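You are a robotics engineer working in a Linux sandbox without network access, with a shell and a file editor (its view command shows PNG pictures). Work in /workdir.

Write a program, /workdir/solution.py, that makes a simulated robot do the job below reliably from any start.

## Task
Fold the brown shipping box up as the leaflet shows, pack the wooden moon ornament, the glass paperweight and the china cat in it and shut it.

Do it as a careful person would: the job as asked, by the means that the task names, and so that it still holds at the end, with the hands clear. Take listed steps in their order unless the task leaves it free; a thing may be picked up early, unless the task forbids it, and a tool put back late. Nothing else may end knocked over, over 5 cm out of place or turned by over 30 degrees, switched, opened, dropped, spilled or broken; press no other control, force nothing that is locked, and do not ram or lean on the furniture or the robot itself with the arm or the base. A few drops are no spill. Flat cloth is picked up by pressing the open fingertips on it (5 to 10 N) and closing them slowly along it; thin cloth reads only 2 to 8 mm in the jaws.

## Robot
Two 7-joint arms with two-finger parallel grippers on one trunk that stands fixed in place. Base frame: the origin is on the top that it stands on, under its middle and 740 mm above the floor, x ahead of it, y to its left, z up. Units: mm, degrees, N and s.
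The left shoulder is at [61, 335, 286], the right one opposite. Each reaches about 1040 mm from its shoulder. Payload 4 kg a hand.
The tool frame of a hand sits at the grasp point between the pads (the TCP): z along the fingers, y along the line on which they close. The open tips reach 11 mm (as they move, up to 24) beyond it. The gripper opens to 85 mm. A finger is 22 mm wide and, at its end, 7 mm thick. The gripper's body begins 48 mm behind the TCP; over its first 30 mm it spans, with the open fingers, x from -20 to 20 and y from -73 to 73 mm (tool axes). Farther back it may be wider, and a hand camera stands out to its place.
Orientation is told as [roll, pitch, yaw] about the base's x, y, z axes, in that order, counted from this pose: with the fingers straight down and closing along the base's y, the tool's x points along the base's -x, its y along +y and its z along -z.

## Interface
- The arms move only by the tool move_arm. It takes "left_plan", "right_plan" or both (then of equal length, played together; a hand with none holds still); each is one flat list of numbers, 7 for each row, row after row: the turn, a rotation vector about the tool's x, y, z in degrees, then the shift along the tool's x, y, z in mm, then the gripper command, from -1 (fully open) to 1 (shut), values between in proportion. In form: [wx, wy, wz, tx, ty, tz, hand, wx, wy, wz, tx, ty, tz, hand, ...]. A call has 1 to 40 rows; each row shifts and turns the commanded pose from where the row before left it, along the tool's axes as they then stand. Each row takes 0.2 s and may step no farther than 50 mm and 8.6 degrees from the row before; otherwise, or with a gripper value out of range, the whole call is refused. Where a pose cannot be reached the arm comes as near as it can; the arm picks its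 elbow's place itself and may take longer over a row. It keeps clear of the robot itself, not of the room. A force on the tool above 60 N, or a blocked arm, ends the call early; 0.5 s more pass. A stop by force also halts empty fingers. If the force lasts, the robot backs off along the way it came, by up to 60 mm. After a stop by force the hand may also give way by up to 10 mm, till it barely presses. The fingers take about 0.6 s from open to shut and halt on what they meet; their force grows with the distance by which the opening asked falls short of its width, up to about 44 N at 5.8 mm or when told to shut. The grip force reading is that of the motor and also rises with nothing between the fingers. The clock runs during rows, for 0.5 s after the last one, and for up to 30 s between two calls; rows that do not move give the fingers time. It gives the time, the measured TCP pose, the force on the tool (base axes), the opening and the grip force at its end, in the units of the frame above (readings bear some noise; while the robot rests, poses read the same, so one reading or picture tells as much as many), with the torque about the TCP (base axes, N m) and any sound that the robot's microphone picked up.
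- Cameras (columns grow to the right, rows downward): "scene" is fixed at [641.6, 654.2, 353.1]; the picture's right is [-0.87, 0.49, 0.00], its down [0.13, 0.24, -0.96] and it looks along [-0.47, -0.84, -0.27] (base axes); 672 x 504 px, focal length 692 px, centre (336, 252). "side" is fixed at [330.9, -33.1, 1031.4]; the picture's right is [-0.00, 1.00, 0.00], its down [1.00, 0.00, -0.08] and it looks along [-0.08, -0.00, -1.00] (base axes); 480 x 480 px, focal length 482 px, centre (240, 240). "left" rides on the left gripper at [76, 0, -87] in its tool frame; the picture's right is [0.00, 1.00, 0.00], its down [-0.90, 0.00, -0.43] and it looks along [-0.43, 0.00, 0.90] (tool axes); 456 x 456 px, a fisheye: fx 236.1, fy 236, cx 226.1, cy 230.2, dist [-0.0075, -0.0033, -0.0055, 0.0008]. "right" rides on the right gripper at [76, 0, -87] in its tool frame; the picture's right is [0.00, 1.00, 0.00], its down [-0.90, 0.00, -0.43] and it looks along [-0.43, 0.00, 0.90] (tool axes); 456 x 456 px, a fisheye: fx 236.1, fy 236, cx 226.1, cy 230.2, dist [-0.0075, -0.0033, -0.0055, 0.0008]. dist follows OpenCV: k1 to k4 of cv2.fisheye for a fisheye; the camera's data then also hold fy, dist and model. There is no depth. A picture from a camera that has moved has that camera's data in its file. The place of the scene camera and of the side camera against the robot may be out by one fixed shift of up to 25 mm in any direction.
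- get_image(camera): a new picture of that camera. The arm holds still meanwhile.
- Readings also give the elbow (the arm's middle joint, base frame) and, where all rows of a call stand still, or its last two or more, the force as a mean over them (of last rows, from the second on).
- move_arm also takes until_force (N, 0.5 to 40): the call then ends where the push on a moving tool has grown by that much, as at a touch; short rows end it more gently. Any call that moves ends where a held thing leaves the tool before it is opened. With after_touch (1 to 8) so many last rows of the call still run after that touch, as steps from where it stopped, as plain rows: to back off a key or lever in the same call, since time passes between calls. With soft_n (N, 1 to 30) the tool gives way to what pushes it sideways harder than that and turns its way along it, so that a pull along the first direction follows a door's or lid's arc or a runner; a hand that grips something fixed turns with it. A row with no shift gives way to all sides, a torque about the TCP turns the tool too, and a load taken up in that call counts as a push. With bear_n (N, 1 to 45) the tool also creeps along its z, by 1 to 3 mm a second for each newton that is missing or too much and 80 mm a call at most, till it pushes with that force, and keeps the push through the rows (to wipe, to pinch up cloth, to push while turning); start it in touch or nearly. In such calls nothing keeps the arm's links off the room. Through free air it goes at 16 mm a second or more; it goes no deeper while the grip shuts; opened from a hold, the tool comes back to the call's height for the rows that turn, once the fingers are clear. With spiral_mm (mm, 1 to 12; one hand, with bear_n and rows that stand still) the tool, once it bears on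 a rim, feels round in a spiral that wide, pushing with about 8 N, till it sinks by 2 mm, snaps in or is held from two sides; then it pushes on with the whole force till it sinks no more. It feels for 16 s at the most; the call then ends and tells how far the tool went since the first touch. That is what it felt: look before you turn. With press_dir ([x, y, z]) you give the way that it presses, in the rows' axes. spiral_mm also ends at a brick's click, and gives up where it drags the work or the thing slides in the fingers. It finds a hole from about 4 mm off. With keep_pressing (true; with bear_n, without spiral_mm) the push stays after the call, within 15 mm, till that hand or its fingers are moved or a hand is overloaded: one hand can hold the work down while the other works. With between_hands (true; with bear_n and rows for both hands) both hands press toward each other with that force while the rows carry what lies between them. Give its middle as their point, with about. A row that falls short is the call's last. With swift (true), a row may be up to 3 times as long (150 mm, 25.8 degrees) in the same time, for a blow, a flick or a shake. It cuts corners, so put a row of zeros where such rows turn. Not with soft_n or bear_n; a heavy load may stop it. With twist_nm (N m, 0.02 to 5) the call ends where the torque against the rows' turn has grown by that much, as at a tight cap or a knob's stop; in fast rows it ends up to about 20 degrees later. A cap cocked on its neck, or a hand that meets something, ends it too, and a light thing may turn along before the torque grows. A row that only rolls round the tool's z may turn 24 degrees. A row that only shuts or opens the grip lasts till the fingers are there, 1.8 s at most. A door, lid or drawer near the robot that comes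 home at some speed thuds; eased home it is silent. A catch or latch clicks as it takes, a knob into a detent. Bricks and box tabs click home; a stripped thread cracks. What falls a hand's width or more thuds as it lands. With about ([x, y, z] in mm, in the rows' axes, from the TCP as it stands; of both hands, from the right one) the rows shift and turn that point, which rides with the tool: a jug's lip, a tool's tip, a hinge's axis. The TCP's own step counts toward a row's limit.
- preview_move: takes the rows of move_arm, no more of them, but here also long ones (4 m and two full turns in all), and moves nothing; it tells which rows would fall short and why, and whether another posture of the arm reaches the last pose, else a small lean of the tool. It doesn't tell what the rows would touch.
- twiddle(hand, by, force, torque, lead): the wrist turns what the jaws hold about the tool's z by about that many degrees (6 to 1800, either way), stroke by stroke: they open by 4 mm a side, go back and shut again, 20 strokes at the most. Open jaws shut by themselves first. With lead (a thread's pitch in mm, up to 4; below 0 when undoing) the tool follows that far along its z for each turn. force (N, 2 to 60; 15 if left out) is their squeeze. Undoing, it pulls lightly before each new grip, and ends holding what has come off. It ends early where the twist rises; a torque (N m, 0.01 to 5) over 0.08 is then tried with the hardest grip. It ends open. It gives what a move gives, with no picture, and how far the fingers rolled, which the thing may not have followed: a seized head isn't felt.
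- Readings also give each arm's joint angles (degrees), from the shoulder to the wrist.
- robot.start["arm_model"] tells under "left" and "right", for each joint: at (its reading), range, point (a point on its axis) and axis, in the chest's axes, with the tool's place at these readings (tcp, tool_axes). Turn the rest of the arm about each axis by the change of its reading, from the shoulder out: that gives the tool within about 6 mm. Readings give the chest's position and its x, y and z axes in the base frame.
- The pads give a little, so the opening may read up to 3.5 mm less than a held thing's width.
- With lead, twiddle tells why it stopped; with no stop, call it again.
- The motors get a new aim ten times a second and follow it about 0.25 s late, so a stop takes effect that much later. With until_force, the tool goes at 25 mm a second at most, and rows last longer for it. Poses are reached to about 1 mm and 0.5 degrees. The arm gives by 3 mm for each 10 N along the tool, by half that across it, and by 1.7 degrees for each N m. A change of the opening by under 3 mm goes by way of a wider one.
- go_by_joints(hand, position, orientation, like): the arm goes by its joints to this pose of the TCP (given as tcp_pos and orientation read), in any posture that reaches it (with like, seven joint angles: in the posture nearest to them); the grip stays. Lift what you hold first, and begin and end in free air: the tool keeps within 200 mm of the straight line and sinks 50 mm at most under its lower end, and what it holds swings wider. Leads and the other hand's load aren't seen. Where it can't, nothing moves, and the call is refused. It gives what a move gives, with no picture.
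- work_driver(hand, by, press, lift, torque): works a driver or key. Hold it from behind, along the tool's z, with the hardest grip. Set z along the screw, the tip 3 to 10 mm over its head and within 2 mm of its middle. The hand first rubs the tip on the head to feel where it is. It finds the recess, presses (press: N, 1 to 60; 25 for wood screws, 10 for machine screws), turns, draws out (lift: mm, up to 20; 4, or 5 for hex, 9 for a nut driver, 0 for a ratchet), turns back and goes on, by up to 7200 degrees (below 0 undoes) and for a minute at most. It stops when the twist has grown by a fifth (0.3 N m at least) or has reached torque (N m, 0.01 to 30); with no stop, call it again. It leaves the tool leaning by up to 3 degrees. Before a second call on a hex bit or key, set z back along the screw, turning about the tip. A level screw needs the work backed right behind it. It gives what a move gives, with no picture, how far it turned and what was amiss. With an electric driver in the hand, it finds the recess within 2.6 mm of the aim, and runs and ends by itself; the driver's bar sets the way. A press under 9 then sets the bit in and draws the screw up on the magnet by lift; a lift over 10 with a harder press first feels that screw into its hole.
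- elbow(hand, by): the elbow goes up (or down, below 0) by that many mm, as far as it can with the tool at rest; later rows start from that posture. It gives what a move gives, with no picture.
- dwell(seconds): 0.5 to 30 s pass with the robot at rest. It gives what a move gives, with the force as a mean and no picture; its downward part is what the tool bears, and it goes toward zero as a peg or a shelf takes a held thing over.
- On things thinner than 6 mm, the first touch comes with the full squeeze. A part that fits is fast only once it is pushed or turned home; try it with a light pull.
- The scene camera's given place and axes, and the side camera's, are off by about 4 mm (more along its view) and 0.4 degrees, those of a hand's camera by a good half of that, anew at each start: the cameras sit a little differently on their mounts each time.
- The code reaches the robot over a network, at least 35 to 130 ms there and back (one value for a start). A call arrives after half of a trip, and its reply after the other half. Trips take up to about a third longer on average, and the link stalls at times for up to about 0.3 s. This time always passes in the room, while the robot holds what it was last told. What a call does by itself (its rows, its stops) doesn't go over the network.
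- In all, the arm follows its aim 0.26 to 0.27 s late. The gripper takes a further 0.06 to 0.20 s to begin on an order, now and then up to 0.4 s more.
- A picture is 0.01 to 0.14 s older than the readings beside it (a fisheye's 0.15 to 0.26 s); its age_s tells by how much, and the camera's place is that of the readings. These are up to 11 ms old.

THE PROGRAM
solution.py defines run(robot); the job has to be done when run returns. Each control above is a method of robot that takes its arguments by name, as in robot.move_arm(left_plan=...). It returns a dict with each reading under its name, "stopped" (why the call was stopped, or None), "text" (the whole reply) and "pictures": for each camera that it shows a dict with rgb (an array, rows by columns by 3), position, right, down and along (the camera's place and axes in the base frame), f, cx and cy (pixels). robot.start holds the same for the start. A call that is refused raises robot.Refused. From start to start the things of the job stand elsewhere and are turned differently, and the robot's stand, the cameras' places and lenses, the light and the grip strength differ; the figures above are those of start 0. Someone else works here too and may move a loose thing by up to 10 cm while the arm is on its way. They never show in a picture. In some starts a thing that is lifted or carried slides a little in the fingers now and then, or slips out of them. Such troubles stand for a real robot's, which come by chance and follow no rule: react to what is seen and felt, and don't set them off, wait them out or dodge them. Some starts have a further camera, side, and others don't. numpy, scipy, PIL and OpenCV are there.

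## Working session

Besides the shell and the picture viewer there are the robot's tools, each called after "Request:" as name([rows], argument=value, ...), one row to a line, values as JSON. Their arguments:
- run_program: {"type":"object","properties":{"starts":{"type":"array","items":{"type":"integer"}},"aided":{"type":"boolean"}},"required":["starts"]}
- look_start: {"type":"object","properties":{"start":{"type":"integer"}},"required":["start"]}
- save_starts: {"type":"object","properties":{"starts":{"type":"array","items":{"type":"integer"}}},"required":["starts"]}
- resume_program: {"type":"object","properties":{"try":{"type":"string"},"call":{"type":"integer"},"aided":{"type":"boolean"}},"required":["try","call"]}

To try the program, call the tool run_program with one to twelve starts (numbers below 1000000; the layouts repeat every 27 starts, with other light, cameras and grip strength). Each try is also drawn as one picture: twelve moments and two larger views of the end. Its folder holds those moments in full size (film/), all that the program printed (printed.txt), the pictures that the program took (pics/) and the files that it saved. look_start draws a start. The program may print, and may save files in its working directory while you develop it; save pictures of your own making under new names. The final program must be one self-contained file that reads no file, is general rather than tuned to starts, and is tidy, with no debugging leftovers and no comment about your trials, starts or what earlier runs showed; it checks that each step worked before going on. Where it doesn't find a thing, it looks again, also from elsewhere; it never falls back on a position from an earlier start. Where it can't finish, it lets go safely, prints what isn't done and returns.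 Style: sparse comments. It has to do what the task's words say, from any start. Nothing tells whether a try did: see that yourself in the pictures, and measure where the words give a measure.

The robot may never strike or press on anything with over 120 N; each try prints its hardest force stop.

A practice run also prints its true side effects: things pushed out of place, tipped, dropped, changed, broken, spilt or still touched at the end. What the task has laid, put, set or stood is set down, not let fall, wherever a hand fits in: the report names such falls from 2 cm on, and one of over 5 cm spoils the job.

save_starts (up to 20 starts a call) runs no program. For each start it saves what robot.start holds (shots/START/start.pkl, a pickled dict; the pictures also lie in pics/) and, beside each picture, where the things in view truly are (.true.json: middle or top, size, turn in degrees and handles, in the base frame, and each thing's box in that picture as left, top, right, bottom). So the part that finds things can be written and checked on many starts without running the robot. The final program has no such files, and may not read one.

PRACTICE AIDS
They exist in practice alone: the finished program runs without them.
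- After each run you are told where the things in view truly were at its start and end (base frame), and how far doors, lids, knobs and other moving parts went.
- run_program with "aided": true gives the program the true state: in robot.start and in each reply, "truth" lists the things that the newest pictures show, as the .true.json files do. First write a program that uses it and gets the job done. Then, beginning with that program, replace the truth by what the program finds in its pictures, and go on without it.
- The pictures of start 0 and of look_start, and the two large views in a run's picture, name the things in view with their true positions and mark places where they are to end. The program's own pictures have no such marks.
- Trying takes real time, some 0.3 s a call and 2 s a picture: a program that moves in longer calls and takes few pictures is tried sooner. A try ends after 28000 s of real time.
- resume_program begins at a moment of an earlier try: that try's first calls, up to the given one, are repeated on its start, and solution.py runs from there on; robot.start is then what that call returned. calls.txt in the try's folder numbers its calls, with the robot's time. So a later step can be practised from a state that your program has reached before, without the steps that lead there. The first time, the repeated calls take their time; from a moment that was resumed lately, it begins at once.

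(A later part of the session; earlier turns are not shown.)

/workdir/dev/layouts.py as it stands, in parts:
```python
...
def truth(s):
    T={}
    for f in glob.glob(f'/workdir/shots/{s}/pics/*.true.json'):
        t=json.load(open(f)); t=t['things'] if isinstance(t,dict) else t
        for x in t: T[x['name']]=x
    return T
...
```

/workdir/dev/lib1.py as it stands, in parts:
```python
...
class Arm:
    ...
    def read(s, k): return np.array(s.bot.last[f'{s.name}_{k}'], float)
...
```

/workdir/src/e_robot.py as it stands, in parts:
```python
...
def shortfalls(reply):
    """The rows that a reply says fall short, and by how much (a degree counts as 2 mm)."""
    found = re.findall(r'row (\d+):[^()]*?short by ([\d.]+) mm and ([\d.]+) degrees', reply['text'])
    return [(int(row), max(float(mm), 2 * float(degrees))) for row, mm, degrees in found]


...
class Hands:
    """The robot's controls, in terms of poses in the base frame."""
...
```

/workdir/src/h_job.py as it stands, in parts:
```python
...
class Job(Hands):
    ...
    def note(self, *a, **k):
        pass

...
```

```bash
cd /workdir; cat src/h_job.py; cat dev/mock.py dev/tv.py dev/sv.py last.sh mont.py
```

```text
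class Slide(Step):
    """The ways to slide the box to another place: by a standing wall, or else by pressing on the flat blank."""

    def __init__(self, box, place):
        self.box, self.goal = box, box.moved(place)
        locked = box.angles['inner'] > 80
        walls = {(s * (99 + 30 * cosd(box.angles['side' + tag])), y): abs(y) / 30 for s, tag in ((1, '+'), (-1, '-'))
                 for y in (0, 35, -35) if 72 < box.angles['side' + tag] < 108}
        if locked:
            walls = {(x, -73): abs(x) / 40 for x in (0, 50, -50)} | ({} if box.angles['back'] > 20 else walls)
        self.pinch, self.gap = bool(walls), 32 if walls else WIDE
        ways = styles(spot=walls or {(0, 0): 0, (0, 50): .5, (0, -50): 1, (0, 190): 3},
                      turn={0: 0, 180: 0} if walls else any_yaw(90), lean={0: 0, 15: 2, -15: 2, 30: 5, -30: 5})
        self.work = Role(ways, self.path, gap=self.gap, with_box=False)

    def pose(self, way, box):
        yaw = way.turn + 90 * (self.pinch and way.spot[1] != -73)
        point, end = ((*way.spot, 26), TIP) if self.pinch else ((*way.spot, 3 + abs(way.lean) / 5.5), OPEN_TIP)
        return box.pose(reach_to(point, yaw, toward(yaw, way.lean), end=end))

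    def path(self, way):
        poses = [self.pose(way, self.box.moved(place)) for place in np.linspace(self.box.place, self.goal.place, 5)]
        return [raised_to(poses[0], HOVER), *poses, raised_to(poses[-1], HOVER)]

    def motion(self, job, arm, way):
        start = self.pose(way, job.box)
        if self.pinch:
            job.move(arm, raised_to(start, 62), step=25, rest=1)
            if job.move(arm, start, step=5, until_force=5):
                raise Trouble('a finger came down on the wall')
            job.grip(arm, 0)
            start, held = self.pose(way, job.box), arm.gap > 1
            if held:
                job.move(arm, *[self.pose(way, job.box.moved(place)) for place in np.linspace(job.box.place, self.goal.place, 5)[1:]], step=14, spin=5)
            job.grip(arm, self.gap)
            job.box = self.goal if held else job.box
        else:
            height = job.touch(arm, start)
            job.press(arm, 7)
            path = [shifted(self.pose(way, job.box.moved(place)), height * UP) for place in np.linspace(job.box.place, self.goal.place, 5)[1:]]
            job.press(arm, 7, between(arm.aim, path, 12, 2.5))
            job.box = job.box.moved(job.box.place + .85 * (self.goal.place - job.box.place))


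# The job

class Job(Hands):
    """Keeps track of the room, the box and the ornaments, and sees the steps through."""

    def __init__(self, robot):
        super().__init__(robot)
        self.room, self.box, self.ornaments, self.views = Room(), None, ornaments(), []

    def note(self, *a, **k):
        pass

    def travel(self, goals):
        """Takes the hands to these poses by free ways, parking one first if it is in the other's way."""
        card = self.box.raised() if self.box else ()
        legs = [(arm, pose) for arm, pose in goals.items() if norm(pose[0] - arm.aim[0]) + norm(twist(pose[1], arm.aim[1])) > 2]
        orders = [legs, legs[::-1]][:len(legs)]
        orders += [[(arm, park), *sorted(goals.items(), key=lambda leg: leg[0] is arm)] for k in (0, 1, 2, 4)
                   for arm in self.arms.values() for park in [parking(arm.side)[k]] if legs and not arm.pressing and not arm.carrying]
        for order in orders:
            paths = self.routes(order, card)
            if paths and self.follow(paths):
                for arm in goals:
                    self.raise_elbow(arm)
                return
        if legs:
            raise Trouble('there is no free way for the hands')

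    def routes(self, legs, card):
        poses, spheres = {arm: arm.aim for arm in self.arms.values()}, {arm: arm.spheres() for arm in self.arms.values()}
        paths = []
        for arm, pose in legs:
            gap, other = arm.gap if arm.carrying else max(arm.opening, arm.gap), spheres[self.arms[-arm.side]]
            margin, *there = self.room.margin(arm.side, *pose, gap)
            path = min(margin, apart(*there, *other)) > LEAST - 6 and route(arm.side, poses[arm], pose, gap, self.room, card, other, arm.carrying)
            if not path:
                return None
            paths.append((arm, path))
            poses[arm], spheres[arm] = pose, there
        return paths

    def follow(self, paths):
        """Plays the paths, two of them at once where the arms stay well apart. Returns whether it could begin."""
        if len(paths) == 2 and paths[0][0] is not paths[1][0]:
            count = max(len(path) for _, path in paths)
            spheres = [arm_at(arm.side, *stacked(path + path[-1:] * (count - len(path))), max(arm.gap, arm.opening))[:2] for arm, path in paths]
            if apart(*spheres[0], *spheres[1]).min() > 22 and self.reaches(dict(paths)):
                self.play(dict(paths))
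                return True
        for k, (arm, path) in enumerate(paths):
            if not self.reaches({arm: path}):
                for each in self.arms.values():
                    self.raise_elbow(each)
                if not self.reaches({arm: path}):
                    if k:
                        raise Trouble('an arm cannot follow its way')
                    return False
            self.play({arm: between(arm.aim, path)}, rest=2 * (k == len(paths) - 1))
        return True

    def hold(self, arm, pose, force):
        """Presses the box down and sees where that has left it."""
        if abs(self.touch(arm, self.box.pose(pose), above=12) - 1) > 8:
            raise Trouble('the holding hand met something unexpected')
        self.press(arm, force)
        if self.locate(self.look()) > 25:
            raise Trouble('the box has shifted')

    def put_down(self, arm):
        """Lowers whatever a hand still holds till it stands, and opens."""
        if arm.carrying and arm.gap > 25:
            self.move(arm, shifted(arm.aim, (2 - tip_of(arm.aim)[2]) * UP), step=5, until_force=3)
        arm.carrying = False
        self.grip(arm, max(60, min(arm.gap + 14, WIDE)))

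    def lookouts(self):
        """Views from further out along the table, one after another."""
        lid_side = 1 if cosd(self.box.yaw) > 0 else -1
        for side, spot in product((lid_side, -lid_side), (2, 3)):
            yield from self.views_from(self.arms[side], parking(side)[spot])

    def views_from(self, arm, pose):
        if self.room.margin(arm.side, *pose, arm.gap)[0] > AMPLE:
            try:
                self.travel({arm: pose})
            except Trouble:
                return
            yield self.look(arm)

    def survey(self):
        """Finds the blank and the ornaments, learns the cameras' mounts from the blank and maps the room."""
        for arm in self.arms.values():
            arm.opening = 0
        self.play({arm: between(arm.aim, [raised_to(arm.aim, 330)]) for arm in self.arms.values()})
        views, match = [], 0
        for k, (x, y, yaw) in enumerate(((370, 200, 0), (330, 150, -90), (300, 110, -170), (430, 150, -130), (380, 290, -130))):
            if k < 3 or match < .55:
                self.travel({arm: reach_to((x, y * side, 330), yaw * side) for side, arm in self.arms.items()})
                views += self.look()
            if k >= 2 and match < .55:
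                learn_table_colour(views[2:])
                match, self.box = find_box(views, Box(0, 0, 0))
        if match < .4:
            raise Trouble('the flat box is nowhere in sight')
        learn_table_colour(views, self.box)
        self.box = fit_box(views, self.box, {}, calibrate=True)[0]
        self.take_stock(views)
        side = 1 if cosd(self.box.yaw) > 0 else -1
        for x, y, yaw in ((370, 420, -90), (130, 660, 0)):
            views += next(self.views_from(self.arms[side], reach_to((x, y * side, 330), yaw * side)), [])
        self.box = fit_box(views, self.box, {}, calibrate=True, reaches=(5, 4))[0]
        self.take_stock(views)

    def take_stock(self, views):
        for ornament in self.ornaments:
            match, place = find_ornament(views, ornament, self.box, self.off_the_card)
            ornament.place = fit_ornament(views, ornament, place)[1] if match > .25 else None
        self.room.map(views, self.box, [ornament.place.origin for ornament in self.ornaments if ornament.place])

    def off_the_card(self, points):
        return np.abs((self.box.local(points)[..., :2] - (0, 65)) / (130, 230)).max(-1) > 1

    def update_room(self, but=None):
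        self.room.set_loose([ornament.place.origin for ornament in self.ornaments
                             if ornament.place and not ornament.packed and ornament is not but])

    def sight(self, ornament, views):
        """Updates an ornament's place from views that should show it; it may have been moved or dropped."""
        last = ornament.place
        share, ornament.place = fit_ornament(views, ornament, last)
        if share < .55:
            match, place = find_ornament(views, ornament, self.box, lambda points: norm(points - last.origin) < 170)
            share, ornament.place = fit_ornament(views, ornament, place) if match > .2 else (0, None)
        self.note('sight', name=ornament.name, share=share, place=ornament.place)
        if share < .4:
            ornament.place = None
        return ornament.place

    def search(self, ornament):
        side = 1 if cosd(self.box.yaw) > 0 else -1
        arm = self.arms[side]
        for x, y, yaw in ((330, 150, -90), (300, 110, -170), (370, 420, -90), (130, 660, 0), (370, 420, 170)):
            for views in self.views_from(arm, reach_to((x, y * side, 330), yaw * side)):
                match, place = find_ornament(views, ornament, self.box)
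                if match > .4:
                    ornament.place = fit_ornament(views, ornament, place)[1]
                    return ornament.place
        raise Trouble(f'the {ornament.name} is nowhere in sight')

    def locate(self, views, far=False):
        """Fits the box to new views. Returns how far it is from where it was thought to be."""
        before, self.views = self.box, views
        loose = {name: 5 for name, angle in before.angles.items() if abs(angle) > 3}
        box, share = fit_box(views, before, loose)
        if share < .5 or far:
            other, better = fit_box(views, find_box(views, before, before.yaw + np.arange(-36, 37, 3))[1], loose)
            box, share = (other, better) if better > share + .05 else (box, share)
        self.note('locate', box=box, share=share)
        if share < .25:
            raise Trouble('the box is not where it was')
        self.box = box
        return norm((box.place - before.place) * (1, 1, 2))

    def choose(self, options):
        """Which of these sets of crease angles the last views agree with best. The box takes it on."""
        evidence = [view.clear * (1. * view.card() - (view.tints()[0] < .04)) for view in self.views]
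        scores = [sum((view.silhouette(self.box.folded(angles)) * e).sum() for view, e in zip(self.views, evidence))
                  - sum(abs(angle - self.box.angles[name]) for name, angle in angles.items()) for angles in options]
        self.note('choose', scores=np.array(scores) - max(scores))
        self.box = self.box.folded(options[np.argmax(scores)])
        self.locate(self.views)
        return np.argmax(scores)

    def measure(self, panel, angles):
        self.choose([{panel: angle} for angle in (self.box.angles[panel], *angles)])
        return self.box.angles[panel]

    def begin(self, plan, starts, opening):
        worker, helper = self.arms[plan.side], self.arms[-plan.side]
        worker.opening, helper.opening = opening, 0
        self.travel({helper: starts[1] or parking(-plan.side)[plan.help.spot], worker: starts[0]})
        return self.locate(self.look()) < 15

    def lift_hands(self, first):
        for side in (first, -first):
            self.lift(self.arms[side], HOVER)

    def slide_toward(self, place):
        """Slides the box to a place or, if no hand can take it all the way, part of the way."""
        for share in (1, .6, .3):
            slide = Slide(self.box, self.box.place + share * (place - self.box.place))
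            plan = arrange(slide, self.box, self.room, self.arms)
            self.note('slide', place=place, share=share, plan=plan)
            if plan.margin > (4 if share > .3 else LEAST):
                if self.begin(plan, (slide.path(plan.work)[0], None), slide.gap):
                    slide.motion(self, self.arms[plan.side], plan.work)
                    self.lift(self.arms[plan.side], HOVER + 50)
                    self.locate(self.look(), far=True)
                return True
        return False

    def make_room(self, group, later):
        """Picks the next step of a group, sliding the box to a better place first if it needs one."""
        def ranked():
            return sorted(((prospect(step, self.box, self.room), k) for k, step in enumerate(group)), reverse=True)

        score, k = ranked()[0]
        if score < FAIR:
            steps = [group[k] for _, k in ranked()] + later
            for place in better_places(steps, self.box, self.room)[:6]:
                promise = prospect(steps[0], Frame(*place), self.room)
                self.note('place', place=place, promise=promise, score=score, step=steps[0].name)
                if promise < score + 2:
                    break
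                slides = 0
                while slides < 6 and norm((place - self.box.place) * (1, 1, 2)) > 7 and self.slide_toward(place):
                    slides += 1
                    if norm((place - self.box.place) * (1, 1, 2)) < 30 and all(
                            prospect(step, self.box, self.room) > min(FAIR + 2, prospect(step, Frame(*place), self.room) - 2) for step in steps[:4]):
                        break
                if slides:
                    break
            score, k = ranked()[0]
        return group[k]

    def attempt(self, step):
        """One go at a step. Returns whether the pictures then show it done."""
        plan = arrange(step, self.box, self.room, self.arms)
        self.note('plan', step=step.name, plan=plan)
        if min(plan.margin, setting(step, self.box, self.room)) < LEAST:
            raise Trouble('there is no room for it')
        if not self.begin(plan, [pose and self.box.pose(pose) for pose in step.starts(plan)], step.gap):
            raise Trouble('the box was moved')
        try:
            step.perform(self, plan)
            self.box = self.box.folded(step.result)
        except Trouble as trouble:
            print(f'While {step.name}: {trouble}.')
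        self.lift_hands(plan.side)
        self.locate(self.look())
        return step.done(self)

    def work_through(self, groups):
        """Does the groups of steps in their order, taking each step off once it is done."""
        while groups:
            failures = 0
            while groups[0]:
                try:
                    step = self.make_room(groups[0], sum(groups[1:], []))
                    if self.attempt(step):
                        groups[0].remove(step)
                        continue
                except Trouble as trouble:
                    print(f'Before {groups[0][0].name}: {trouble}.')
                    self.recover()
                failures += 1
                if failures > 4:
                    raise Trouble('repeated tries failed')
            groups.pop(0)

    def withdraw(self):
        for arm in self.arms.values():
            if arm.carrying or arm.gap > arm.opening + 1:
                self.put_down(arm)
        self.lift_hands(1 if self.arms[-1].pressing else -1)
        self.travel({arm: reach_to((330, 170 * side, 330), -100 * side) for side, arm in self.arms.items()})

    def recover(self):
        try:
            self.withdraw()
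            self.locate(self.look(), far=True)
        except Trouble as trouble:
            print(f'While looking again: {trouble}.')


def run(robot):
    job, groups = Job(robot), None
    try:
        job.survey()
        places = [ornament.place.origin[1] for ornament in job.ornaments if ornament.place]
        groups = all_steps(job.ornaments, 1 if sum(places) > 0 else -1)
        job.work_through(groups)
        print('The box is folded, packed and shut.')
    except Trouble as trouble:
        left = ', '.join(step.name for group in groups for step in group) if groups else 'the whole job'
        print(f'Stopped, as {trouble}. Not done: {left}.')
    try:
        job.withdraw()
    except Trouble as trouble:
        print(f'The hands could not be drawn back, as {trouble}.')
"""Kinematic dry run of the planner on saved surveys: python3 mock.py 29 35"""
from tv import *
G=use('a_base','b_model','c_sight','d_room','e_robot','f_plan','g_steps','h_job'); globals().update(G)
np.set_printoptions(precision=0,suppress=True,linewidth=200)
import os
def fmt(v):
    if isinstance(v,SimpleNamespace): return '{'+' '.join(f'{k}={fmt(x)}' for k,x in vars(v).items() if k!='cost')+'}'
    if isinstance(v,(float,np.floating)): return f'{v:.0f}'
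    if isinstance(v,(tuple,list,np.ndarray)): return '('+','.join(fmt(x) for x in v)+')'
    return str(v)
class Mock(Job):
    def __init__(s,start):
        D,T=sv.load(start); s.start=start
        super().__init__(SimpleNamespace(start=D[-1][2])); s.rows=0; s.worst={}; s.quiet=set(); s.log=[]
    def survey(s):
        f=f'/tmp/sv{s.start}.pkl'
        V,T,cams=survey_views(G,s.start); t=T['brown shipping box']; s.box=Box(*t['centre'][:2],t['yaw']); learn_table_colour(V,s.box)
        for o in s.ornaments: o.place=Frame(*T[o.name]['centre'][:2],T[o.name]['yaw'])
        s.room.map(V,s.box,[o.place.origin for o in s.ornaments])
    def note(s,tag,**k):
        if tag in ('plan','place','slide','carry'): s.log.append(f'{tag} '+' '.join(fmt(v) for v in k.values()))
        if tag=='plan': s.step=k['step']
    def play(s,paths,rest=2,**o):
        n=max(map(len,paths.values())); s.rows+=n+rest+3
        for a,p in paths.items():
            for (u,A),(v,B) in zip([a.aim]+p,p): assert norm(v-u)<50 and norm(twist(A,B))<8.6,(norm(v-u),norm(twist(A,B)))
            m,C,r=s.room.margin(a.side,*stacked(p),a.gap); b=s.arms[-a.side]
            if b not in paths: m=np.minimum(m,apart(C,r,*b.spheres()))
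            key=getattr(s,'step','-'); s.worst[key]=min(s.worst.get(key,99),m.min())
            a.aim=a.pose=p[-1]; a.elbow=arm_at(a.side,*a.pose,0)[0][-3]; a.gap=a.opening if not a.carrying else a.gap
        return False
    def touch(s,a,pose,**k): s.move(a,pose); return 0
    def grip(s,a,g):
        a.opening=g; a.gap=g or (s.cur.ornament.width if isinstance(getattr(s,'cur',0),Pack) and tip_of(a.aim)[2]<15 else 3)
    def dwell(s,t): s.rows+=5*t
    def reaches(s,p): return True
    def look(s,*a): return []
    def locate(s,v,far=False): return 0
    def sight(s,o,v): return o.place
    def attempt(s,step):
        s.cur=step
        if not isinstance(step,Pack):
            def perform(job,plan):
                w,h=s.arms[plan.side],s.arms[-plan.side]
                if isinstance(step,TuckWings): s.play({a:between(a.aim,[s.box.pose(p) for p in step.path(y)]) for a,y in ((w,plan.work),(h,plan.help))}); return
                if step.help: s.move(h,s.box.pose(step.hold_pose(plan.help)))
                s.move(w,*[s.box.pose(p) for p in step.path(plan.work)])
            step.perform=perform; step.done=lambda j:True
        return super().attempt(step)
if __name__=='__main__':
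    verbose='-v' in sys.argv
    for st in [int(a) for a in sys.argv[1:] if a!='-v']:
        t0=time.time(); j=Mock(st); G['Job']=lambda r:j; print('==',st,st%27); run(None)
        if verbose: print('\n'.join(j.log))
        else: print('\n'.join(l for l in j.log if l.startswith('place')))
        print('worst',[round(v) for v in j.worst.values()],'rows',j.rows,'cpu',round(time.time()-t0))
import sys; sys.path.insert(0,'/workdir/dev'); sys.path.insert(0,'/workdir')
import time, pickle
from mont import mont
import sv
def use(*names):
    g={}
    for n in names: exec(compile(open(f'/workdir/src/{n}.py').read(),n,'exec'),g)
    return g
def survey_views(G,s):
    import numpy as np
    D,T=sv.load(s); cams={'left':G['Camera'](),'right':G['Camera']()}; V=[]
    for n,c,r in D:
        S=[G['TRUNK']]
        for a,sg in (('left',1),('right',-1)):
            R=G['Rotation'].from_euler('xyz',r[a+'_orientation'],degrees=True).as_matrix()@np.diag([-1.,1,-1])
            C,rad,_=G['arm_at'](sg,np.array(r[a+'_tcp_pos']),R,0,np.array(r[a+'_elbow']))
            Q=np.c_[C,rad]
            S.append(np.r_[Q[[0,5]],Q[-2:]] if a==n else Q)
        V.append(G['View'](c,cams[n],np.vstack(S)))
    return V,T,cams
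import pickle, numpy as np, cv2, glob
SS=[29,35,50,43,48,46,38,33,37,40]
def load(s):
    D,T=pickle.load(open(f'/workdir/runs/048_start{s}/survey.pkl','rb')); return D,T
cd /workdir; date; for d in $(ls -d runs/* | tail -${1:-1}); do echo $d; cat $d/log.txt; done
import sys, cv2, numpy as np
def mont(files, out, cols=4, w=480, labels=None):
    ims=[]
    for i,f in enumerate(files):
        im=cv2.imread(f) if isinstance(f,str) else f
        if im is None: im=np.zeros((100,100,3),np.uint8)
        h=int(im.shape[0]*w/im.shape[1]); im=cv2.resize(im,(w,h),interpolation=cv2.INTER_AREA if w<im.shape[1] else cv2.INTER_CUBIC)
        if labels: cv2.putText(im,str(labels[i]),(4,16),0,0.55,(0,255,255),2)
        ims.append(im)
    H=max(i.shape[0] for i in ims)
    ims=[np.pad(i,((0,H-i.shape[0]),(0,0),(0,0))) for i in ims]
    while len(ims)%cols: ims.append(np.zeros_like(ims[0]))
    cv2.imwrite(out,np.vstack([np.hstack(ims[i:i+cols]) for i in range(0,len(ims),cols)]))
if __name__=='__main__':
    import os
    mont(sys.argv[4:],sys.argv[1],int(sys.argv[2]),int(sys.argv[3]),[os.path.basename(f)[:-4] for f in sys.argv[4:]])
```

```bash
cd /workdir/dev; (timeout 560 python3 mock.py 29 35 50 43 > /tmp/mock1.txt 2>&1 &) ; timeout 560 python3 mock.py 48 46 38 33 37 > /tmp/mock2.txt 2>&1; sleep 5; cat /tmp/mock1.txt /tmp/mock2.txt
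```

```text
== 29 2
The box is folded, packed and shut.
place (196,-30,-99) 20 -7 folding the left side up
place (196,165,-9) 19 -71 raising the front
place (190,0,3) 18 10 locking the front
place (190,0,25) 19 -88 creasing the right wing
place (180,-51,-53) 19 -26 raising the back
place (186,240,-131) 12 -13 tucking the wings in
worst [12, 28, 27, 22, 26, 23, 7, 24, 28, 27, 28, 9, -1, 0, 0, 0, 7, 18] rows 2222 cpu 47
== 35 8
Before folding the right side up: there is no room for it.
Before folding the right side up: there is no room for it.
Before folding the right side up: there is no room for it.
Before folding the right side up: there is no room for it.
Before folding the right side up: there is no room for it.
Stopped, as repeated tries failed. Not done: folding the right side up, folding the right front ear in, folding the left front ear in, folding the right back ear in, folding the left back ear in, raising the front, locking the front, creasing the right wing, creasing the left wing, creasing the flap, raising the back, packing the china cat, packing the wooden moon ornament, packing the glass paperweight, creasing the lid, tucking the wings in, shutting the lid.

worst [12, 17] rows 117 cpu 13
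== 50 23
Before folding the right side up: there is no room for it.
Before folding the right side up: there is no room for it.
Before folding the right side up: there is no room for it.
Before folding the right side up: there is no room for it.
Before folding the right side up: there is no room for it.
Stopped, as repeated tries failed. Not done: folding the right side up, folding the left side up, folding the right front ear in, folding the left front ear in, folding the right back ear in, folding the left back ear in, raising the front, locking the front, creasing the right wing, creasing the left wing, creasing the flap, raising the back, packing the china cat, packing the wooden moon ornament, packing the glass paperweight, creasing the lid, tucking the wings in, shutting the lid.

worst [37] rows 19 cpu 12
== 43 16
The box is folded, packed and shut.
place (300,285,148) 18 10 folding the left front ear in
place (226,225,184) 19 7 raising the back
place (230,240,222) 19 -21 tucking the wings in
worst [27, 11, 22, 6, 16, 22, 24, 26, 0, 4, 12, 25, 0, 0, 1, 7, 19, 26] rows 1711 cpu 47
== 48 21
The box is folded, packed and shut.
place (210,21,20) 22 7 raising the front
place (270,21,11) 18 -17 creasing the flap
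worst [25, 5, 30, 28, 27, 17, 11, 17, 8, 8, 20, 23, -1, 0, 0, 24, 25, 32] rows 1622 cpu 44
== 46 19
The box is folded, packed and shut.
place (180,135,163) 22 5 folding the left side up
place (320,204,133) 20 8 folding the right back ear in
place (276,180,181) 18 -85 tucking the wings in
worst [24, 24, 7, 23, 22, 24, 21, 22, 30, -10, 8, 22, -13, 0, 0, 0, 17, 19, 27] rows 1919 cpu 48
== 38 11
Before locking the front: there is no free way for the hands.
Before locking the front: there is no free way for the hands.
Before locking the front: there is no free way for the hands.
Before locking the front: there is no free way for the hands.
Before locking the front: there is no free way for the hands.
Stopped, as repeated tries failed. Not done: locking the front, creasing the right wing, creasing the left wing, creasing the flap, raising the back, packing the china cat, packing the wooden moon ornament, packing the glass paperweight, creasing the lid, tucking the wings in, shutting the lid.
place (200,0,-87) 20 -3 folding the left side up
place (199,18,-85) 18 9 folding the left front ear in
place (200,120,-111) 18 -70 raising the front
place (190,6,-189) 18 7 locking the front
worst [24, 27, 12, 25, 23, 26, 22, 24, 48] rows 829 cpu 44
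== 33 6
While packing the china cat: no hand can get at it.
While packing the china cat: no hand can get at it.
While packing the china cat: no hand can get at it.
While packing the china cat: no hand can get at it.
While packing the china cat: no hand can get at it.
Stopped, as repeated tries failed. Not done: packing the china cat, packing the wooden moon ornament, packing the glass paperweight, creasing the lid, tucking the wings in, shutting the lid.
place (220,285,-204) 15 -13 folding the left side up
place (190,210,-216) 17 4 folding the left front ear in
place (230,225,-201) 19 10 folding the right back ear in
place (250,210,-198) -1 -12 folding the right front ear in
place (240,255,-171) 18 -12 creasing the right wing
worst [-19, 13, 34, 25, 15, 2, -10, 24, 20, 13, 23, 26, 5] rows 1432 cpu 37
== 37 10
Before folding the right front ear in: there is no room for it.
Before folding the right front ear in: there is no room for it.
Before folding the right front ear in: there is no room for it.
Before folding the right front ear in: there is no room for it.
Before folding the right front ear in: there is no room for it.
Stopped, as repeated tries failed. Not done: folding the right front ear in, folding the right back ear in, raising the front, locking the front, creasing the right wing, creasing the left wing, creasing the flap, raising the back, packing the china cat, packing the wooden moon ornament, packing the glass paperweight, creasing the lid, tucking the wings in, shutting the lid.
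place (80,-150,-166) 15 3 folding the left side up
place (70,-150,-166) 1 -4 folding the right side up
place (34,-150,-181) 10 -4 folding the left front ear in
place (34,-150,-181) 3 3 folding the left back ear in
place (34,-120,-181) -27 -38 folding the right back ear in
place (34,-120,-181) -27 -27 folding the right back ear in
place (34,-120,-181) -27 -27 folding the right back ear in
place (34,-120,-181) -27 -27 folding the right back ear in
place (34,-120,-181) -27 -27 folding the right back ear in
worst [32, 13, 4, 15, 10, 48] rows 718 cpu 32
```

```bash
cd /workdir/dev; grep -n -A28 "def hinges" lib1.py; cat ../shots/17/pics/*side*.true.json 2>/dev/null | head -c 3000; ls ../runs | tail -15; ls ../runs/045*
```

```text
131:def hinges(b):
132-    H = {SHORT[n[19:]]: t['now'] for n, t in b.truth.items() if n.startswith(B) and 'now' in t}
133-    return ' '.join(f'{k}={H[k]:.0f}' for k in SHORT.values() if k in H and abs(H[k]) > .7)
134-def ang(b, k): return b.truth[B + ' ' + [n for n in SHORT if SHORT[n] == k][0]]['now']
135-class Frame:
136-    def __init__(s, x, y, yaw): s.c, s.yaw, s.F = vec(x, y, 0), yaw, turn(UP, yaw)
137-    def __call__(s, *p): return s.c + s.F @ vec(*p)
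138-    def dir(s, *p): return s.F @ vec(*p)
139-    def local(s, p): return s.F.T @ (p - s.c)
140-    def down(s, yaw, lean=(0, 0)): return s.F @ down(yaw, lean)
141-def frame(b):
142-    t = b.truth[B]; return Frame(t['centre'][0], t['centre'][1], t['yaw'])
143-def tell(b, tag='', *arms, off=TIP, W=None):
144-    t = b.truth[B]; W = W or frame(b)
145-    print(f"#{b.calls} {b.last['time_s']:.0f}s", tag, 'box', [round(x) for x in t['centre']], t['yaw'], t['tilt'] or '', hinges(b), *[f'| {a.name[0]} {W.local(a.at(off))} F{W.F.T @ a.force}' for a in arms])
146-def drag(b, a, goal, f=10, gain=1.2):
147-    W = frame(b); G = Frame(*goal); R = W.down(0)
148-    a.travel(W(0, 30, 10), R, -1, 200, OPEN_TIP); a.touch(-UP, 15); a.press(f)
149-    p = a.aim(OPEN_TIP); q = G(*W.local(p))
150-    a.go((p + (q - p) * gain, turn(UP, wrap(G.yaw - W.yaw) * 1.5) @ R), off=OPEN_TIP, step=6, spin=1.5, bear_n=f)
151-    tell(b, 'dragged', a); a.lift(30)
{"time_s": 0.0, "things": [{"name": "brown shipping box", "centre": [184.0, 147.0, 2.0], "size": [198.0, 153.0, 3.0], "yaw": -10.0, "tilt": 0, "foot_top_z": [0.0, 3.0], "box": [82, 244, 202, 370]}, {"name": "wooden moon ornament", "centre": [158.0, 597.0, 14.0], "size": [48.0, 48.0, 28.0], "yaw": -8.0, "tilt": 0, "foot_top_z": [0.0, 28.0], "box": [267, 135, 299, 154]}, {"name": "brown shipping box inside", "top": [184.0, 149.0, 3.0], "size": [171.0, 116.0], "yaw": -10.0}, {"name": "glass paperweight", "centre": [352.0, 532.0, 16.0], "size": [48.0, 48.0, 31.0], "yaw": -74.0, "tilt": 0, "foot_top_z": [0.0, 31.0], "box": [320, 210, 344, 234]}, {"name": "china cat", "centre": [261.0, 494.0, 14.0], "size": [55.0, 40.0, 27.0], "yaw": 14.0, "tilt": 0, "foot_top_z": [0.0, 28.0], "box": [272, 195, 299, 217]}, {"name": "brown shipping box right front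 ear", "centre": [286.0, 26.0, 2.0], "handles": [[278.0, 5.0, 2.0]], "moves": "turns", "axis": [-0.99, 0.17, 0.0], "pivot": [292.0, 54.0, 2.0], "now": -0.0, "shut_open": [90.0, 0.0], "box": [117, 371, 153, 402]}, {"name": "brown shipping box right side", "centre": [304.0, 127.0, 2.0], "moves": "turns", "axis": [-0.17, -0.99, 0.0], "pivot": [282.0, 131.0, 2.0], "now": 0.0, "shut_open": [90.0, 0.0], "box": [141, 323, 215, 388]}, {"name": "brown shipping box front wall", "centre": [167.0, 50.0, 2.0], "moves": "turns", "axis": [-0.99, 0.17, 0.0], "pivot": [171.0, 72.0, 2.0], "now": -0.0, "shut_open": [90.0, 0.0], "box": [63, 290, 139, 385]}, {"name": "brown shipping box wall top", "centre": [163.0, 24.0, 2.0], "moves": "turns", "axis": [-0.99, 0.17, 0.0], "pivot": [163.0, 28.0, 2.0], "now": -0.0, "shut_open": [90.0, 0.0], "box": [62, 305, 120, 385]}, {"name": "brown shipping box inner wall", "centre": [158.0, -1.0, 2.0], "handles": [[156.0, -15.0, 2.0]], "moves": "turns", "axis": [-0.99, 0.17, 0.0], "pivot": [162.0, 21.0, 2.0], "now": 0.0, "shut_open": [90.0, 0.0], "box": [45, 306, 117, 398]}, {"name": "brown shipping box right back ear", "centre": [321.0, 224.0, 2.0], "handles": [[320.0, 243.0, 2.0]], "moves": "turns", "axis": [0.99, -0.17, 0.0], "pivot": [317.0, 199.0, 2.0], "now": 0.0, "shut_open": [90.0, 0.0], "box": [202, 308, 232, 340]}, {"name": "brown shipping box lid flap", "centre": [232.0, 426.0, 2.0], "handles": [[234.0, 437.0, 2.0]], "moves": "turns", "axis": [0.99, -0.17, 0.0], "pivot": [229.0, 408.0, 2.0], "now": 0.0, "shut_open": [90.0, 0.0], "box": [221, 187, 284, 260]}, {"name": "brown shipping box right lid wing", "centre": [328.0, 322.0, 2.0], "handles": [[341.0, 330.0, 2.0]], "moves": "turns", "axis": [-0.17, -0.99, 0.0], "pivot": [310.0, 322.0, 2.0], "now":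 0.0, "shut_open": [90.0, 0.0], "box": [222, 265, 278, 308]}, {"name": "brown shipping box back wall", "centre": [201.0, 245.0, 2.0], "moves": "turns", "axis": [0.99, -0.17, 0.0], "pivot": [197.0, 223.0, 2.0], "now": -0.0, "shut_open": [90.0, 0.0], "box": [144, 230, 221, 321]}, {"name": "model tree", "centre": [235.0, 770.0, 22.0], "size": [046_start2
046_start21
046_start23
046_start8
047_start17
048_start29
048_start33
048_start35
048_start37
048_start38
048_start40
048_start43
048_start46
048_start48
048_start50
calls.txt
film.png
log.txt
printed.txt
solution.py
```

View /workdir/layouts.png

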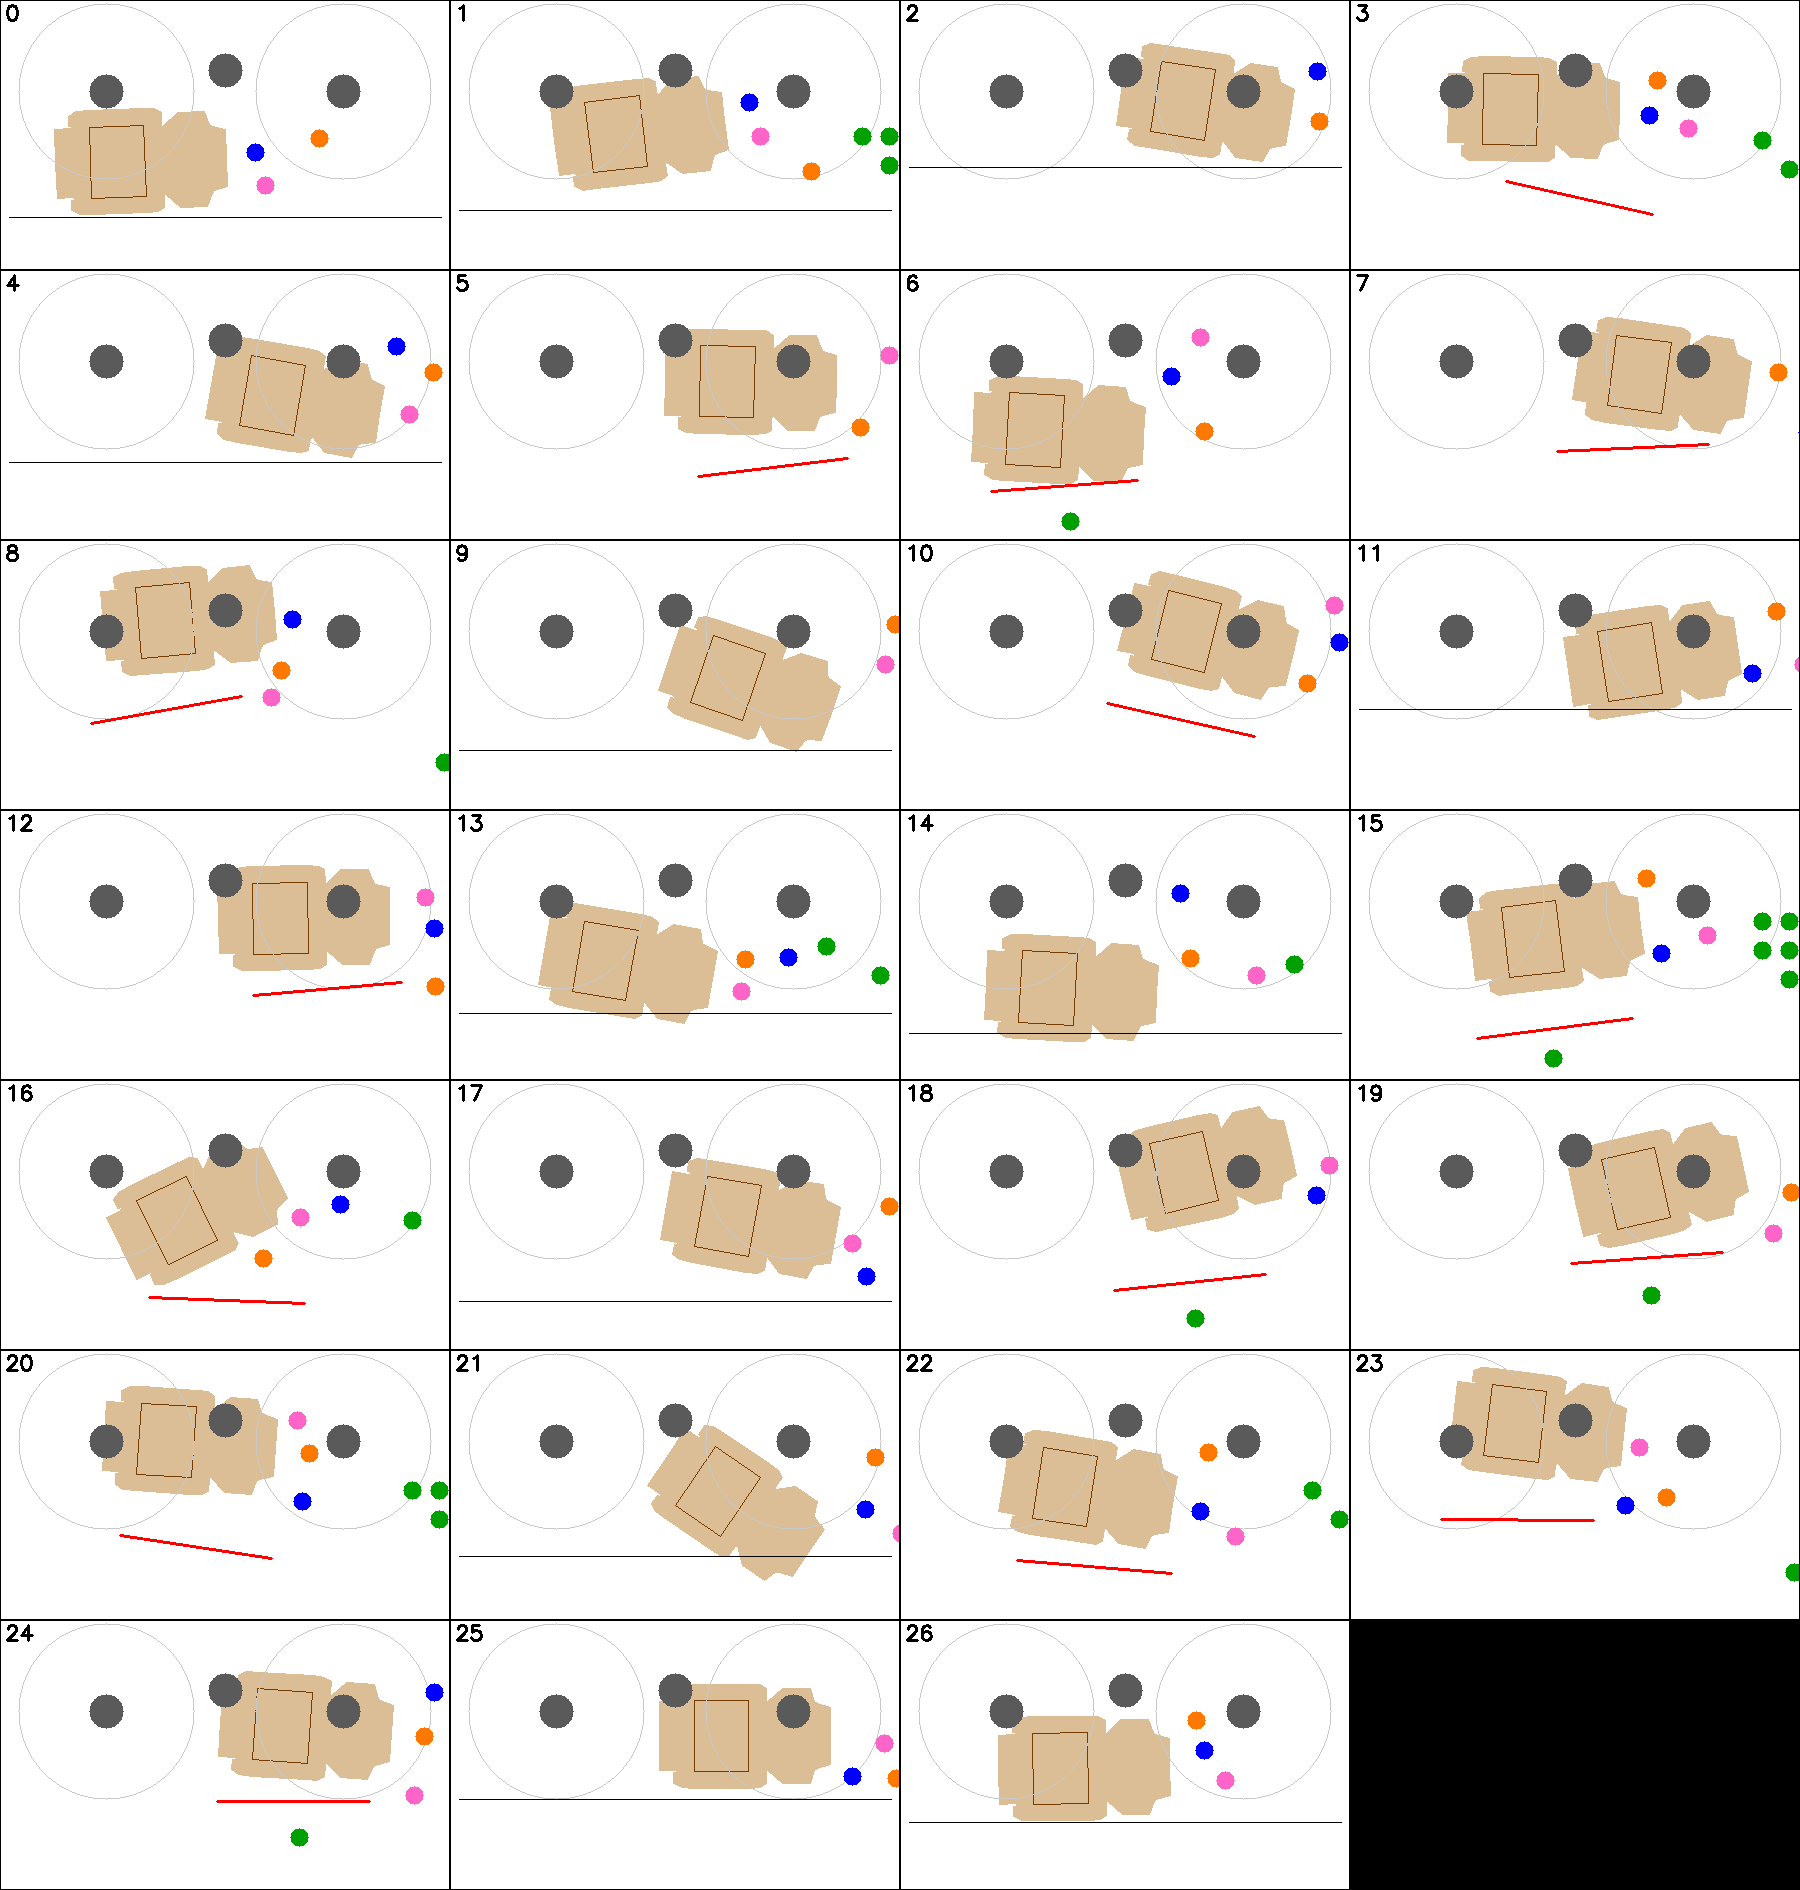

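```bash
cd /workdir/dev; cat t6.py; sed -n 120,131p lib1.py
```

```text
from tv import *
G=use('a_base','b_model','c_sight','d_room'); globals().update(G)
np.set_printoptions(precision=1,suppress=True,linewidth=200)
ims=[]
for s in sv.SS:
    t0=time.time(); V,T,cams=survey_views(G,s)
    t=T['brown shipping box']; b=Box(*t['centre'][:2],t['yaw']); learn_table_colour(V,b)
    b,q=fit_box(V,b,{},True,(8,5,4)); out=[]; spots=[]
    for n,o in ORNAMENTS.items():
        sc,p=find_ornament(V,o,b); out.append(f'{sc:.2f} {(p-T[n]["centre"])[:2]}'); spots.append(p)
    R=Room(V,b,spots); print(s,R.front,*out,round(time.time()-t0,1))
    im=np.full(R.bare.shape+(3,),255,np.uint8); im[R.bare]=(150,220,150)
    h=R.heights; im[h>=0]=cv2.applyColorMap(np.clip(h*255/300,0,255).astype(np.uint8),cv2.COLORMAP_JET)[h>=0]
    im=cv2.resize(im,None,fx=4,fy=4,interpolation=0); P=lambda p:(int((p[1]+1005)*.4),int((p[0]+255)*.4))
    for n,t in T.items():
        if n=='leaflet':
            F=Frame(*t['centre'][:2],t['yaw']); cv2.polylines(im,[np.array([P(F.point([a*210,c*96,0])) for a,c in ((1,1),(1,-1),(-1,-1),(-1,1))])],True,(0,0,0),2)
        elif not n.startswith('brown') and 'centre' in t: cv2.circle(im,P(t['centre']),8,(0,0,0),1)
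    for o in b.outlines().values(): cv2.polylines(im,[np.array([P(p) for p in o])],True,(0,80,160),1)
    for c in ((60,330),(60,-330),(0,0)): cv2.circle(im,P(c),19,(90,90,90),-1)
    cv2.putText(im,str(s),(10,370),0,1,(255,255,255),2); ims.append(im)
mont(ims,'/workdir/m1.png',2,700)
            for a in paths:
                e, t = np.linalg.norm(a.pose[0] - a.p), angle_between(a.pose[1], a.R)
                if np.linalg.norm(a.force) < 2.5 and 'bear_n' not in kw and (e > 6 or t > 2.5) and not a.pressed:
                    print('RESYNC', s.calls, a.name, round(e, 1), round(t, 1), a.read('joint angles'), [l for l in r['text'].split('\n') if 'short' in l][:1])
                    a.sync()
        return r
B = 'brown shipping box'
LOG = open('log.txt', 'a')
def print(*a):
    LOG.write(' '.join(str(x) for x in a) + '\n'); LOG.flush()
SHORT = {'right side':'RS','left side':'LS','right front ear':'RFE','left front ear':'LFE','right back ear':'RBE','left back ear':'LBE','front wall':'FW','wall top':'WT','inner wall':'IW','back wall':'BW','lid':'LID','lid flap':'FL','right lid wing':'RW','left lid wing':'LW'}
def hinges(b):
```

```bash
cd /workdir; cat > dev/patch.py <<'EOF'


# ---- development only ----
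import pickle as _pickle, time as _time, builtins as _builtins, traceback as _tb
_LOG = open('log.txt', 'a')
_B = 'brown shipping box'
_SHORT = {'right side':'RS','left side':'LS','right front ear':'RFE','left front ear':'LFE','right back ear':'RBE','left back ear':'LBE','front wall':'FW','wall top':'WT','inner wall':'IW','back wall':'BW','lid':'LID','lid flap':'FL','right lid wing':'RW','left lid wing':'LW'}
_MINE = dict(zip(['side+','side-','front ear+','front ear-','back ear+','back ear-','front','rim','inner','back','lid','flap','wing+','wing-'], _SHORT.values()))
_S = SimpleNamespace(truth={}, calls=0, time=0, looks=0, job=None)
def _fmt(v):
    if isinstance(v, Box): return '[%.0f %.0f %.1f' % tuple(v.place) + ''.join(f' {k}={v.angles[n]:.0f}' for n, k in _MINE.items() if abs(v.angles[n]) > .7) + ']'
    if isinstance(v, Frame): return '[%.0f %.0f %.0f]' % (*v.origin[:2], v.yaw)
    if isinstance(v, SimpleNamespace): return '{' + ' '.join(f'{k}={_fmt(x)}' for k, x in vars(v).items() if k != 'cost') + '}'
    if isinstance(v, (float, np.floating)): return f'{v:.2f}' if abs(v) < 1 else f'{v:.1f}' if abs(v) < 60 else f'{v:.0f}'
    if isinstance(v, (tuple, list, np.ndarray)): return '(' + ','.join(f'{x:.0f}' if isinstance(x, (float, np.floating)) else _fmt(x) for x in v) + ')'
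    return str(v)
def _log(*a):
    _LOG.write(f'#{_S.calls} {_S.time:.0f}s ' + ' '.join(map(str, a)) + '\n'); _LOG.flush()
def print(*a):
    _log('PRINT', *a); _builtins.print(*a)
def _true():
    t = _S.truth.get(_B)
    if not t: return ''
    H = {_SHORT[n[19:]]: u['now'] for n, u in _S.truth.items() if n.startswith(_B) and 'now' in u and n[19:] in _SHORT}
    return 'TRUE [%.0f %.0f %.1f' % (*t['centre'][:2], t['yaw']) + (f" tilt={t['tilt']}" if t['tilt'] else '') + ''.join(f' {k}={H[k]:.0f}' for k in _SHORT.values() if abs(H.get(k, 0)) > .7) + ']'
def _note(self, tag, **k):
    extra = ''
    if tag in ('locate', 'tuck', 'roll', 'push', 'rim', 'shut', 'survey'): extra = _true()
    if tag == 'sight' and k['name'] in _S.truth: t = _S.truth[k['name']]; extra = f"TRUE {t['centre']} {t['yaw']} {t['tilt']}"
    _log(tag, *[f'{n}={_fmt(v)}' for n, v in k.items()], extra)
Job.note = _note
_call = Hands.call
def _logged_call(self, control, **a):
    r = _call(self, control, **a)
    _S.job = self; _S.calls += control != 'preview_move' or 1; _S.time = r.get('time_s', _S.time)
    for t in r.get('truth') or (): _S.truth[t['name']] = t
    if r.get('stopped') and 'changed by as much' not in r['stopped']: _log('STOP', r['stopped'])
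    for l in r['text'].split('\n'):
        if l.startswith('heard') or ('short by' in l and shortfalls({'text': l}) and max(m for _, m in shortfalls({'text': l})) > 3): _log(control, l[:260])
    return r
Hands.call = _logged_call
_look = Hands.look
def _saved_look(self, *arms):
    views = _look(self, *arms); _S.looks += 1
    pics = [(dict(v.lens, rgb=cv2.imencode('.png', v.lens['rgb'])[1]), [a.name for a in self.arms.values() if a.camera is v.camera][0], v.camera.mount, v.camera.table, np.packbits(v.clear)) for v in views]
    box = self.box and (self.box.place, self.box.angles)
    _pickle.dump(dict(pics=pics, box=box, truth=dict(_S.truth), call=_S.calls, poses={a.name: a.pose for a in self.arms.values()}), open('look%03d.pkl' % _S.calls, 'wb'))
    return views
Hands.look = _saved_look
_attempt = Job.attempt
def _saved_attempt(self, step):
    state = dict(box=(self.box.place, self.box.angles), step=step.name, clicks=self.clicks, cams={s: (a.camera.mount, a.camera.table) for s, a in self.arms.items()},
                 things=[(o.place and (*o.place.origin[:2], o.place.yaw), o.packed) for o in self.ornaments], arms={s: (a.aim, a.opening, a.pressing) for s, a in self.arms.items()})
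    _pickle.dump(state, open('state%03d.pkl' % _S.calls, 'wb'))
    ok = _attempt(self, step); _log('DONE' if ok else 'FAILED', step.name, _fmt(self.box), _true()); return ok
Job.attempt = _saved_attempt
_survey = Job.survey
def _saved_survey(self):
    _survey(self)
    self.note('survey', box=self.box, front=self.room.front, things=[o.place for o in self.ornaments], true=[_S.truth.get(o.name, {}).get('centre', ()) for o in self.ornaments])
    _pickle.dump(dict(things=np.clip(self.room.things / 2, 0, 255).astype(np.uint8), front=self.room.front, box=self.box.place, ornaments=[o.place and (*o.place.origin[:2], o.place.yaw) for o in self.ornaments]), open('room.pkl', 'wb'))
Job.survey = _saved_survey
_run = run
def run(robot):
    for t in robot.start.get('truth') or (): _S.truth[t['name']] = t
    try: _run(robot)
    except Exception: _log('CRASH', _tb.format_exc()); raise
    _log('END', _true(), 'cpu', round(_time.process_time()))
EOF
cat > build.py <<'EOF'
"""python3 build.py [dev] -> solution.py"""
import sys, glob
text = '\n\n'.join(open(f).read().rstrip('\n') + '\n' for f in sorted(glob.glob('/workdir/src/*.py')))
for extra in sys.argv[1:]:
    text += open(f'/workdir/dev/{extra}.py').read()
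open('/workdir/solution.py', 'w').write(text)
compile(text, 'solution.py', 'exec')
print(len(text.split('\n')), 'lines')
EOF
python3 build.py patch; grep -n "truth" dev/lib1.py | head; head -c 1500 runs/045*/calls.txt
```

```text
1984 lines
91:        s.r = robot; s.truth = {}; s.calls = 0
97:        odd = [l[:160] for l in r.get('text', '').split('\n') if l.strip() and not l.startswith(('left', 'right', 'time_s', 'chest', 'head pan', 'truth', 'stopped', 'taken', 'stops so far', 'hardest'))]
99:        t = r.get('truth')
101:            for x in (t['things'] if isinstance(t, dict) else t): s.truth[x['name']] = x
132:    H = {SHORT[n[19:]]: t['now'] for n, t in b.truth.items() if n.startswith(B) and 'now' in t}
134:def ang(b, k): return b.truth[B + ' ' + [n for n in SHORT if SHORT[n] == k][0]]['now']
142:    t = b.truth[B]; return Frame(t['centre'][0], t['centre'][1], t['yaw'])
144:    t = b.truth[B]; W = W or frame(b)
1 6.5 s move_arm
2 7.9 s move_arm
3 9.3 s move_arm
4 17.9 s move_arm
5 19.3 s move_arm
6 20.2 s move_arm
7 23.2 s move_arm
8 24.7 s move_arm
9 26.1 s move_arm
10 28.4 s move_arm
11 29.3 s move_arm
12 30.4 s move_arm
13 31.6 s move_arm
14 33.8 s move_arm
15 42.4 s move_arm
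16 45.0 s move_arm
17 46.4 s move_arm
18 47.8 s move_arm
19 50.0 s move_arm
20 51.2 s move_arm
21 53.2 s move_arm
22 55.4 s move_arm
23 57.2 s move_arm
24 59.2 s move_arm
25 61.0 s move_arm
26 67.5 s dwell
27 69.3 s move_arm
28 70.3 s move_arm
29 71.9 s move_arm
30 74.3 s move_arm
31 75.6 s move_arm
32 77.0 s move_arm
33 79.4 s move_arm
34 80.7 s move_arm
35 82.7 s move_arm
36 83.9 s move_arm
37 86.1 s move_arm
38 87.9 s move_arm
39 89.9 s move_arm
40 91.7 s move_arm
41 98.3 s dwell
42 100.1 s move_arm
43 101.1 s move_arm
44 102.7 s move_arm
45 106.3 s move_arm
46 115.0 s move_arm
47 116.5 s move_arm
48 117.9 s move_arm
49 119.3 s move_arm
50 120.7 s move_arm
51 124.3 s move_arm
52 127.9 s dwell
53 129.9 s move_arm
54 130.9 s move_arm
55 133.3 s move_arm
56 134.7 s move_arm
57 138.3 s move_arm
58 141.9 s dwell
59 143.9 s move_arm
60 145.0 s move_arm
61 146.6 s move_arm
62 150.6 s move_arm
63 152.0 s move_arm
64 153.4 s move_arm
65 156.7 s move_arm
66 158.1 s move_arm
67 161.7 s move_arm
68 165.4 s dwell
69 167.4 s move_arm
70 168.5 s move_arm
71 171.9 s move_arm
72 173.3 s move_arm
73 176.9 s move_arm
74 180.5 s dwell
75 182.5 s move_arm
76 183.5 s move_arm
77 184.8 s move_arm
78 186.8 s move_arm
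79 187.8 s 
```

```bash
cd /workdir; python3 - <<'EOF'
p='dev/patch.py'; s=open(p).read()
s=s.replace("    for t in r.get('truth') or (): _S.truth[t['name']] = t\n","    _take(r)\n").replace("    for t in robot.start.get('truth') or (): _S.truth[t['name']] = t\n","    _take(robot.start)\n")
s=s.replace("def _fmt(v):","def _take(r):\n    t = r.get('truth') or ()\n    for x in (t['things'] if isinstance(t, dict) else t): _S.truth[x['name']] = x\ndef _fmt(v):",1)
open(p,'w').write(s)
EOF
python3 build.py patch
```

```text
1987 lines
```

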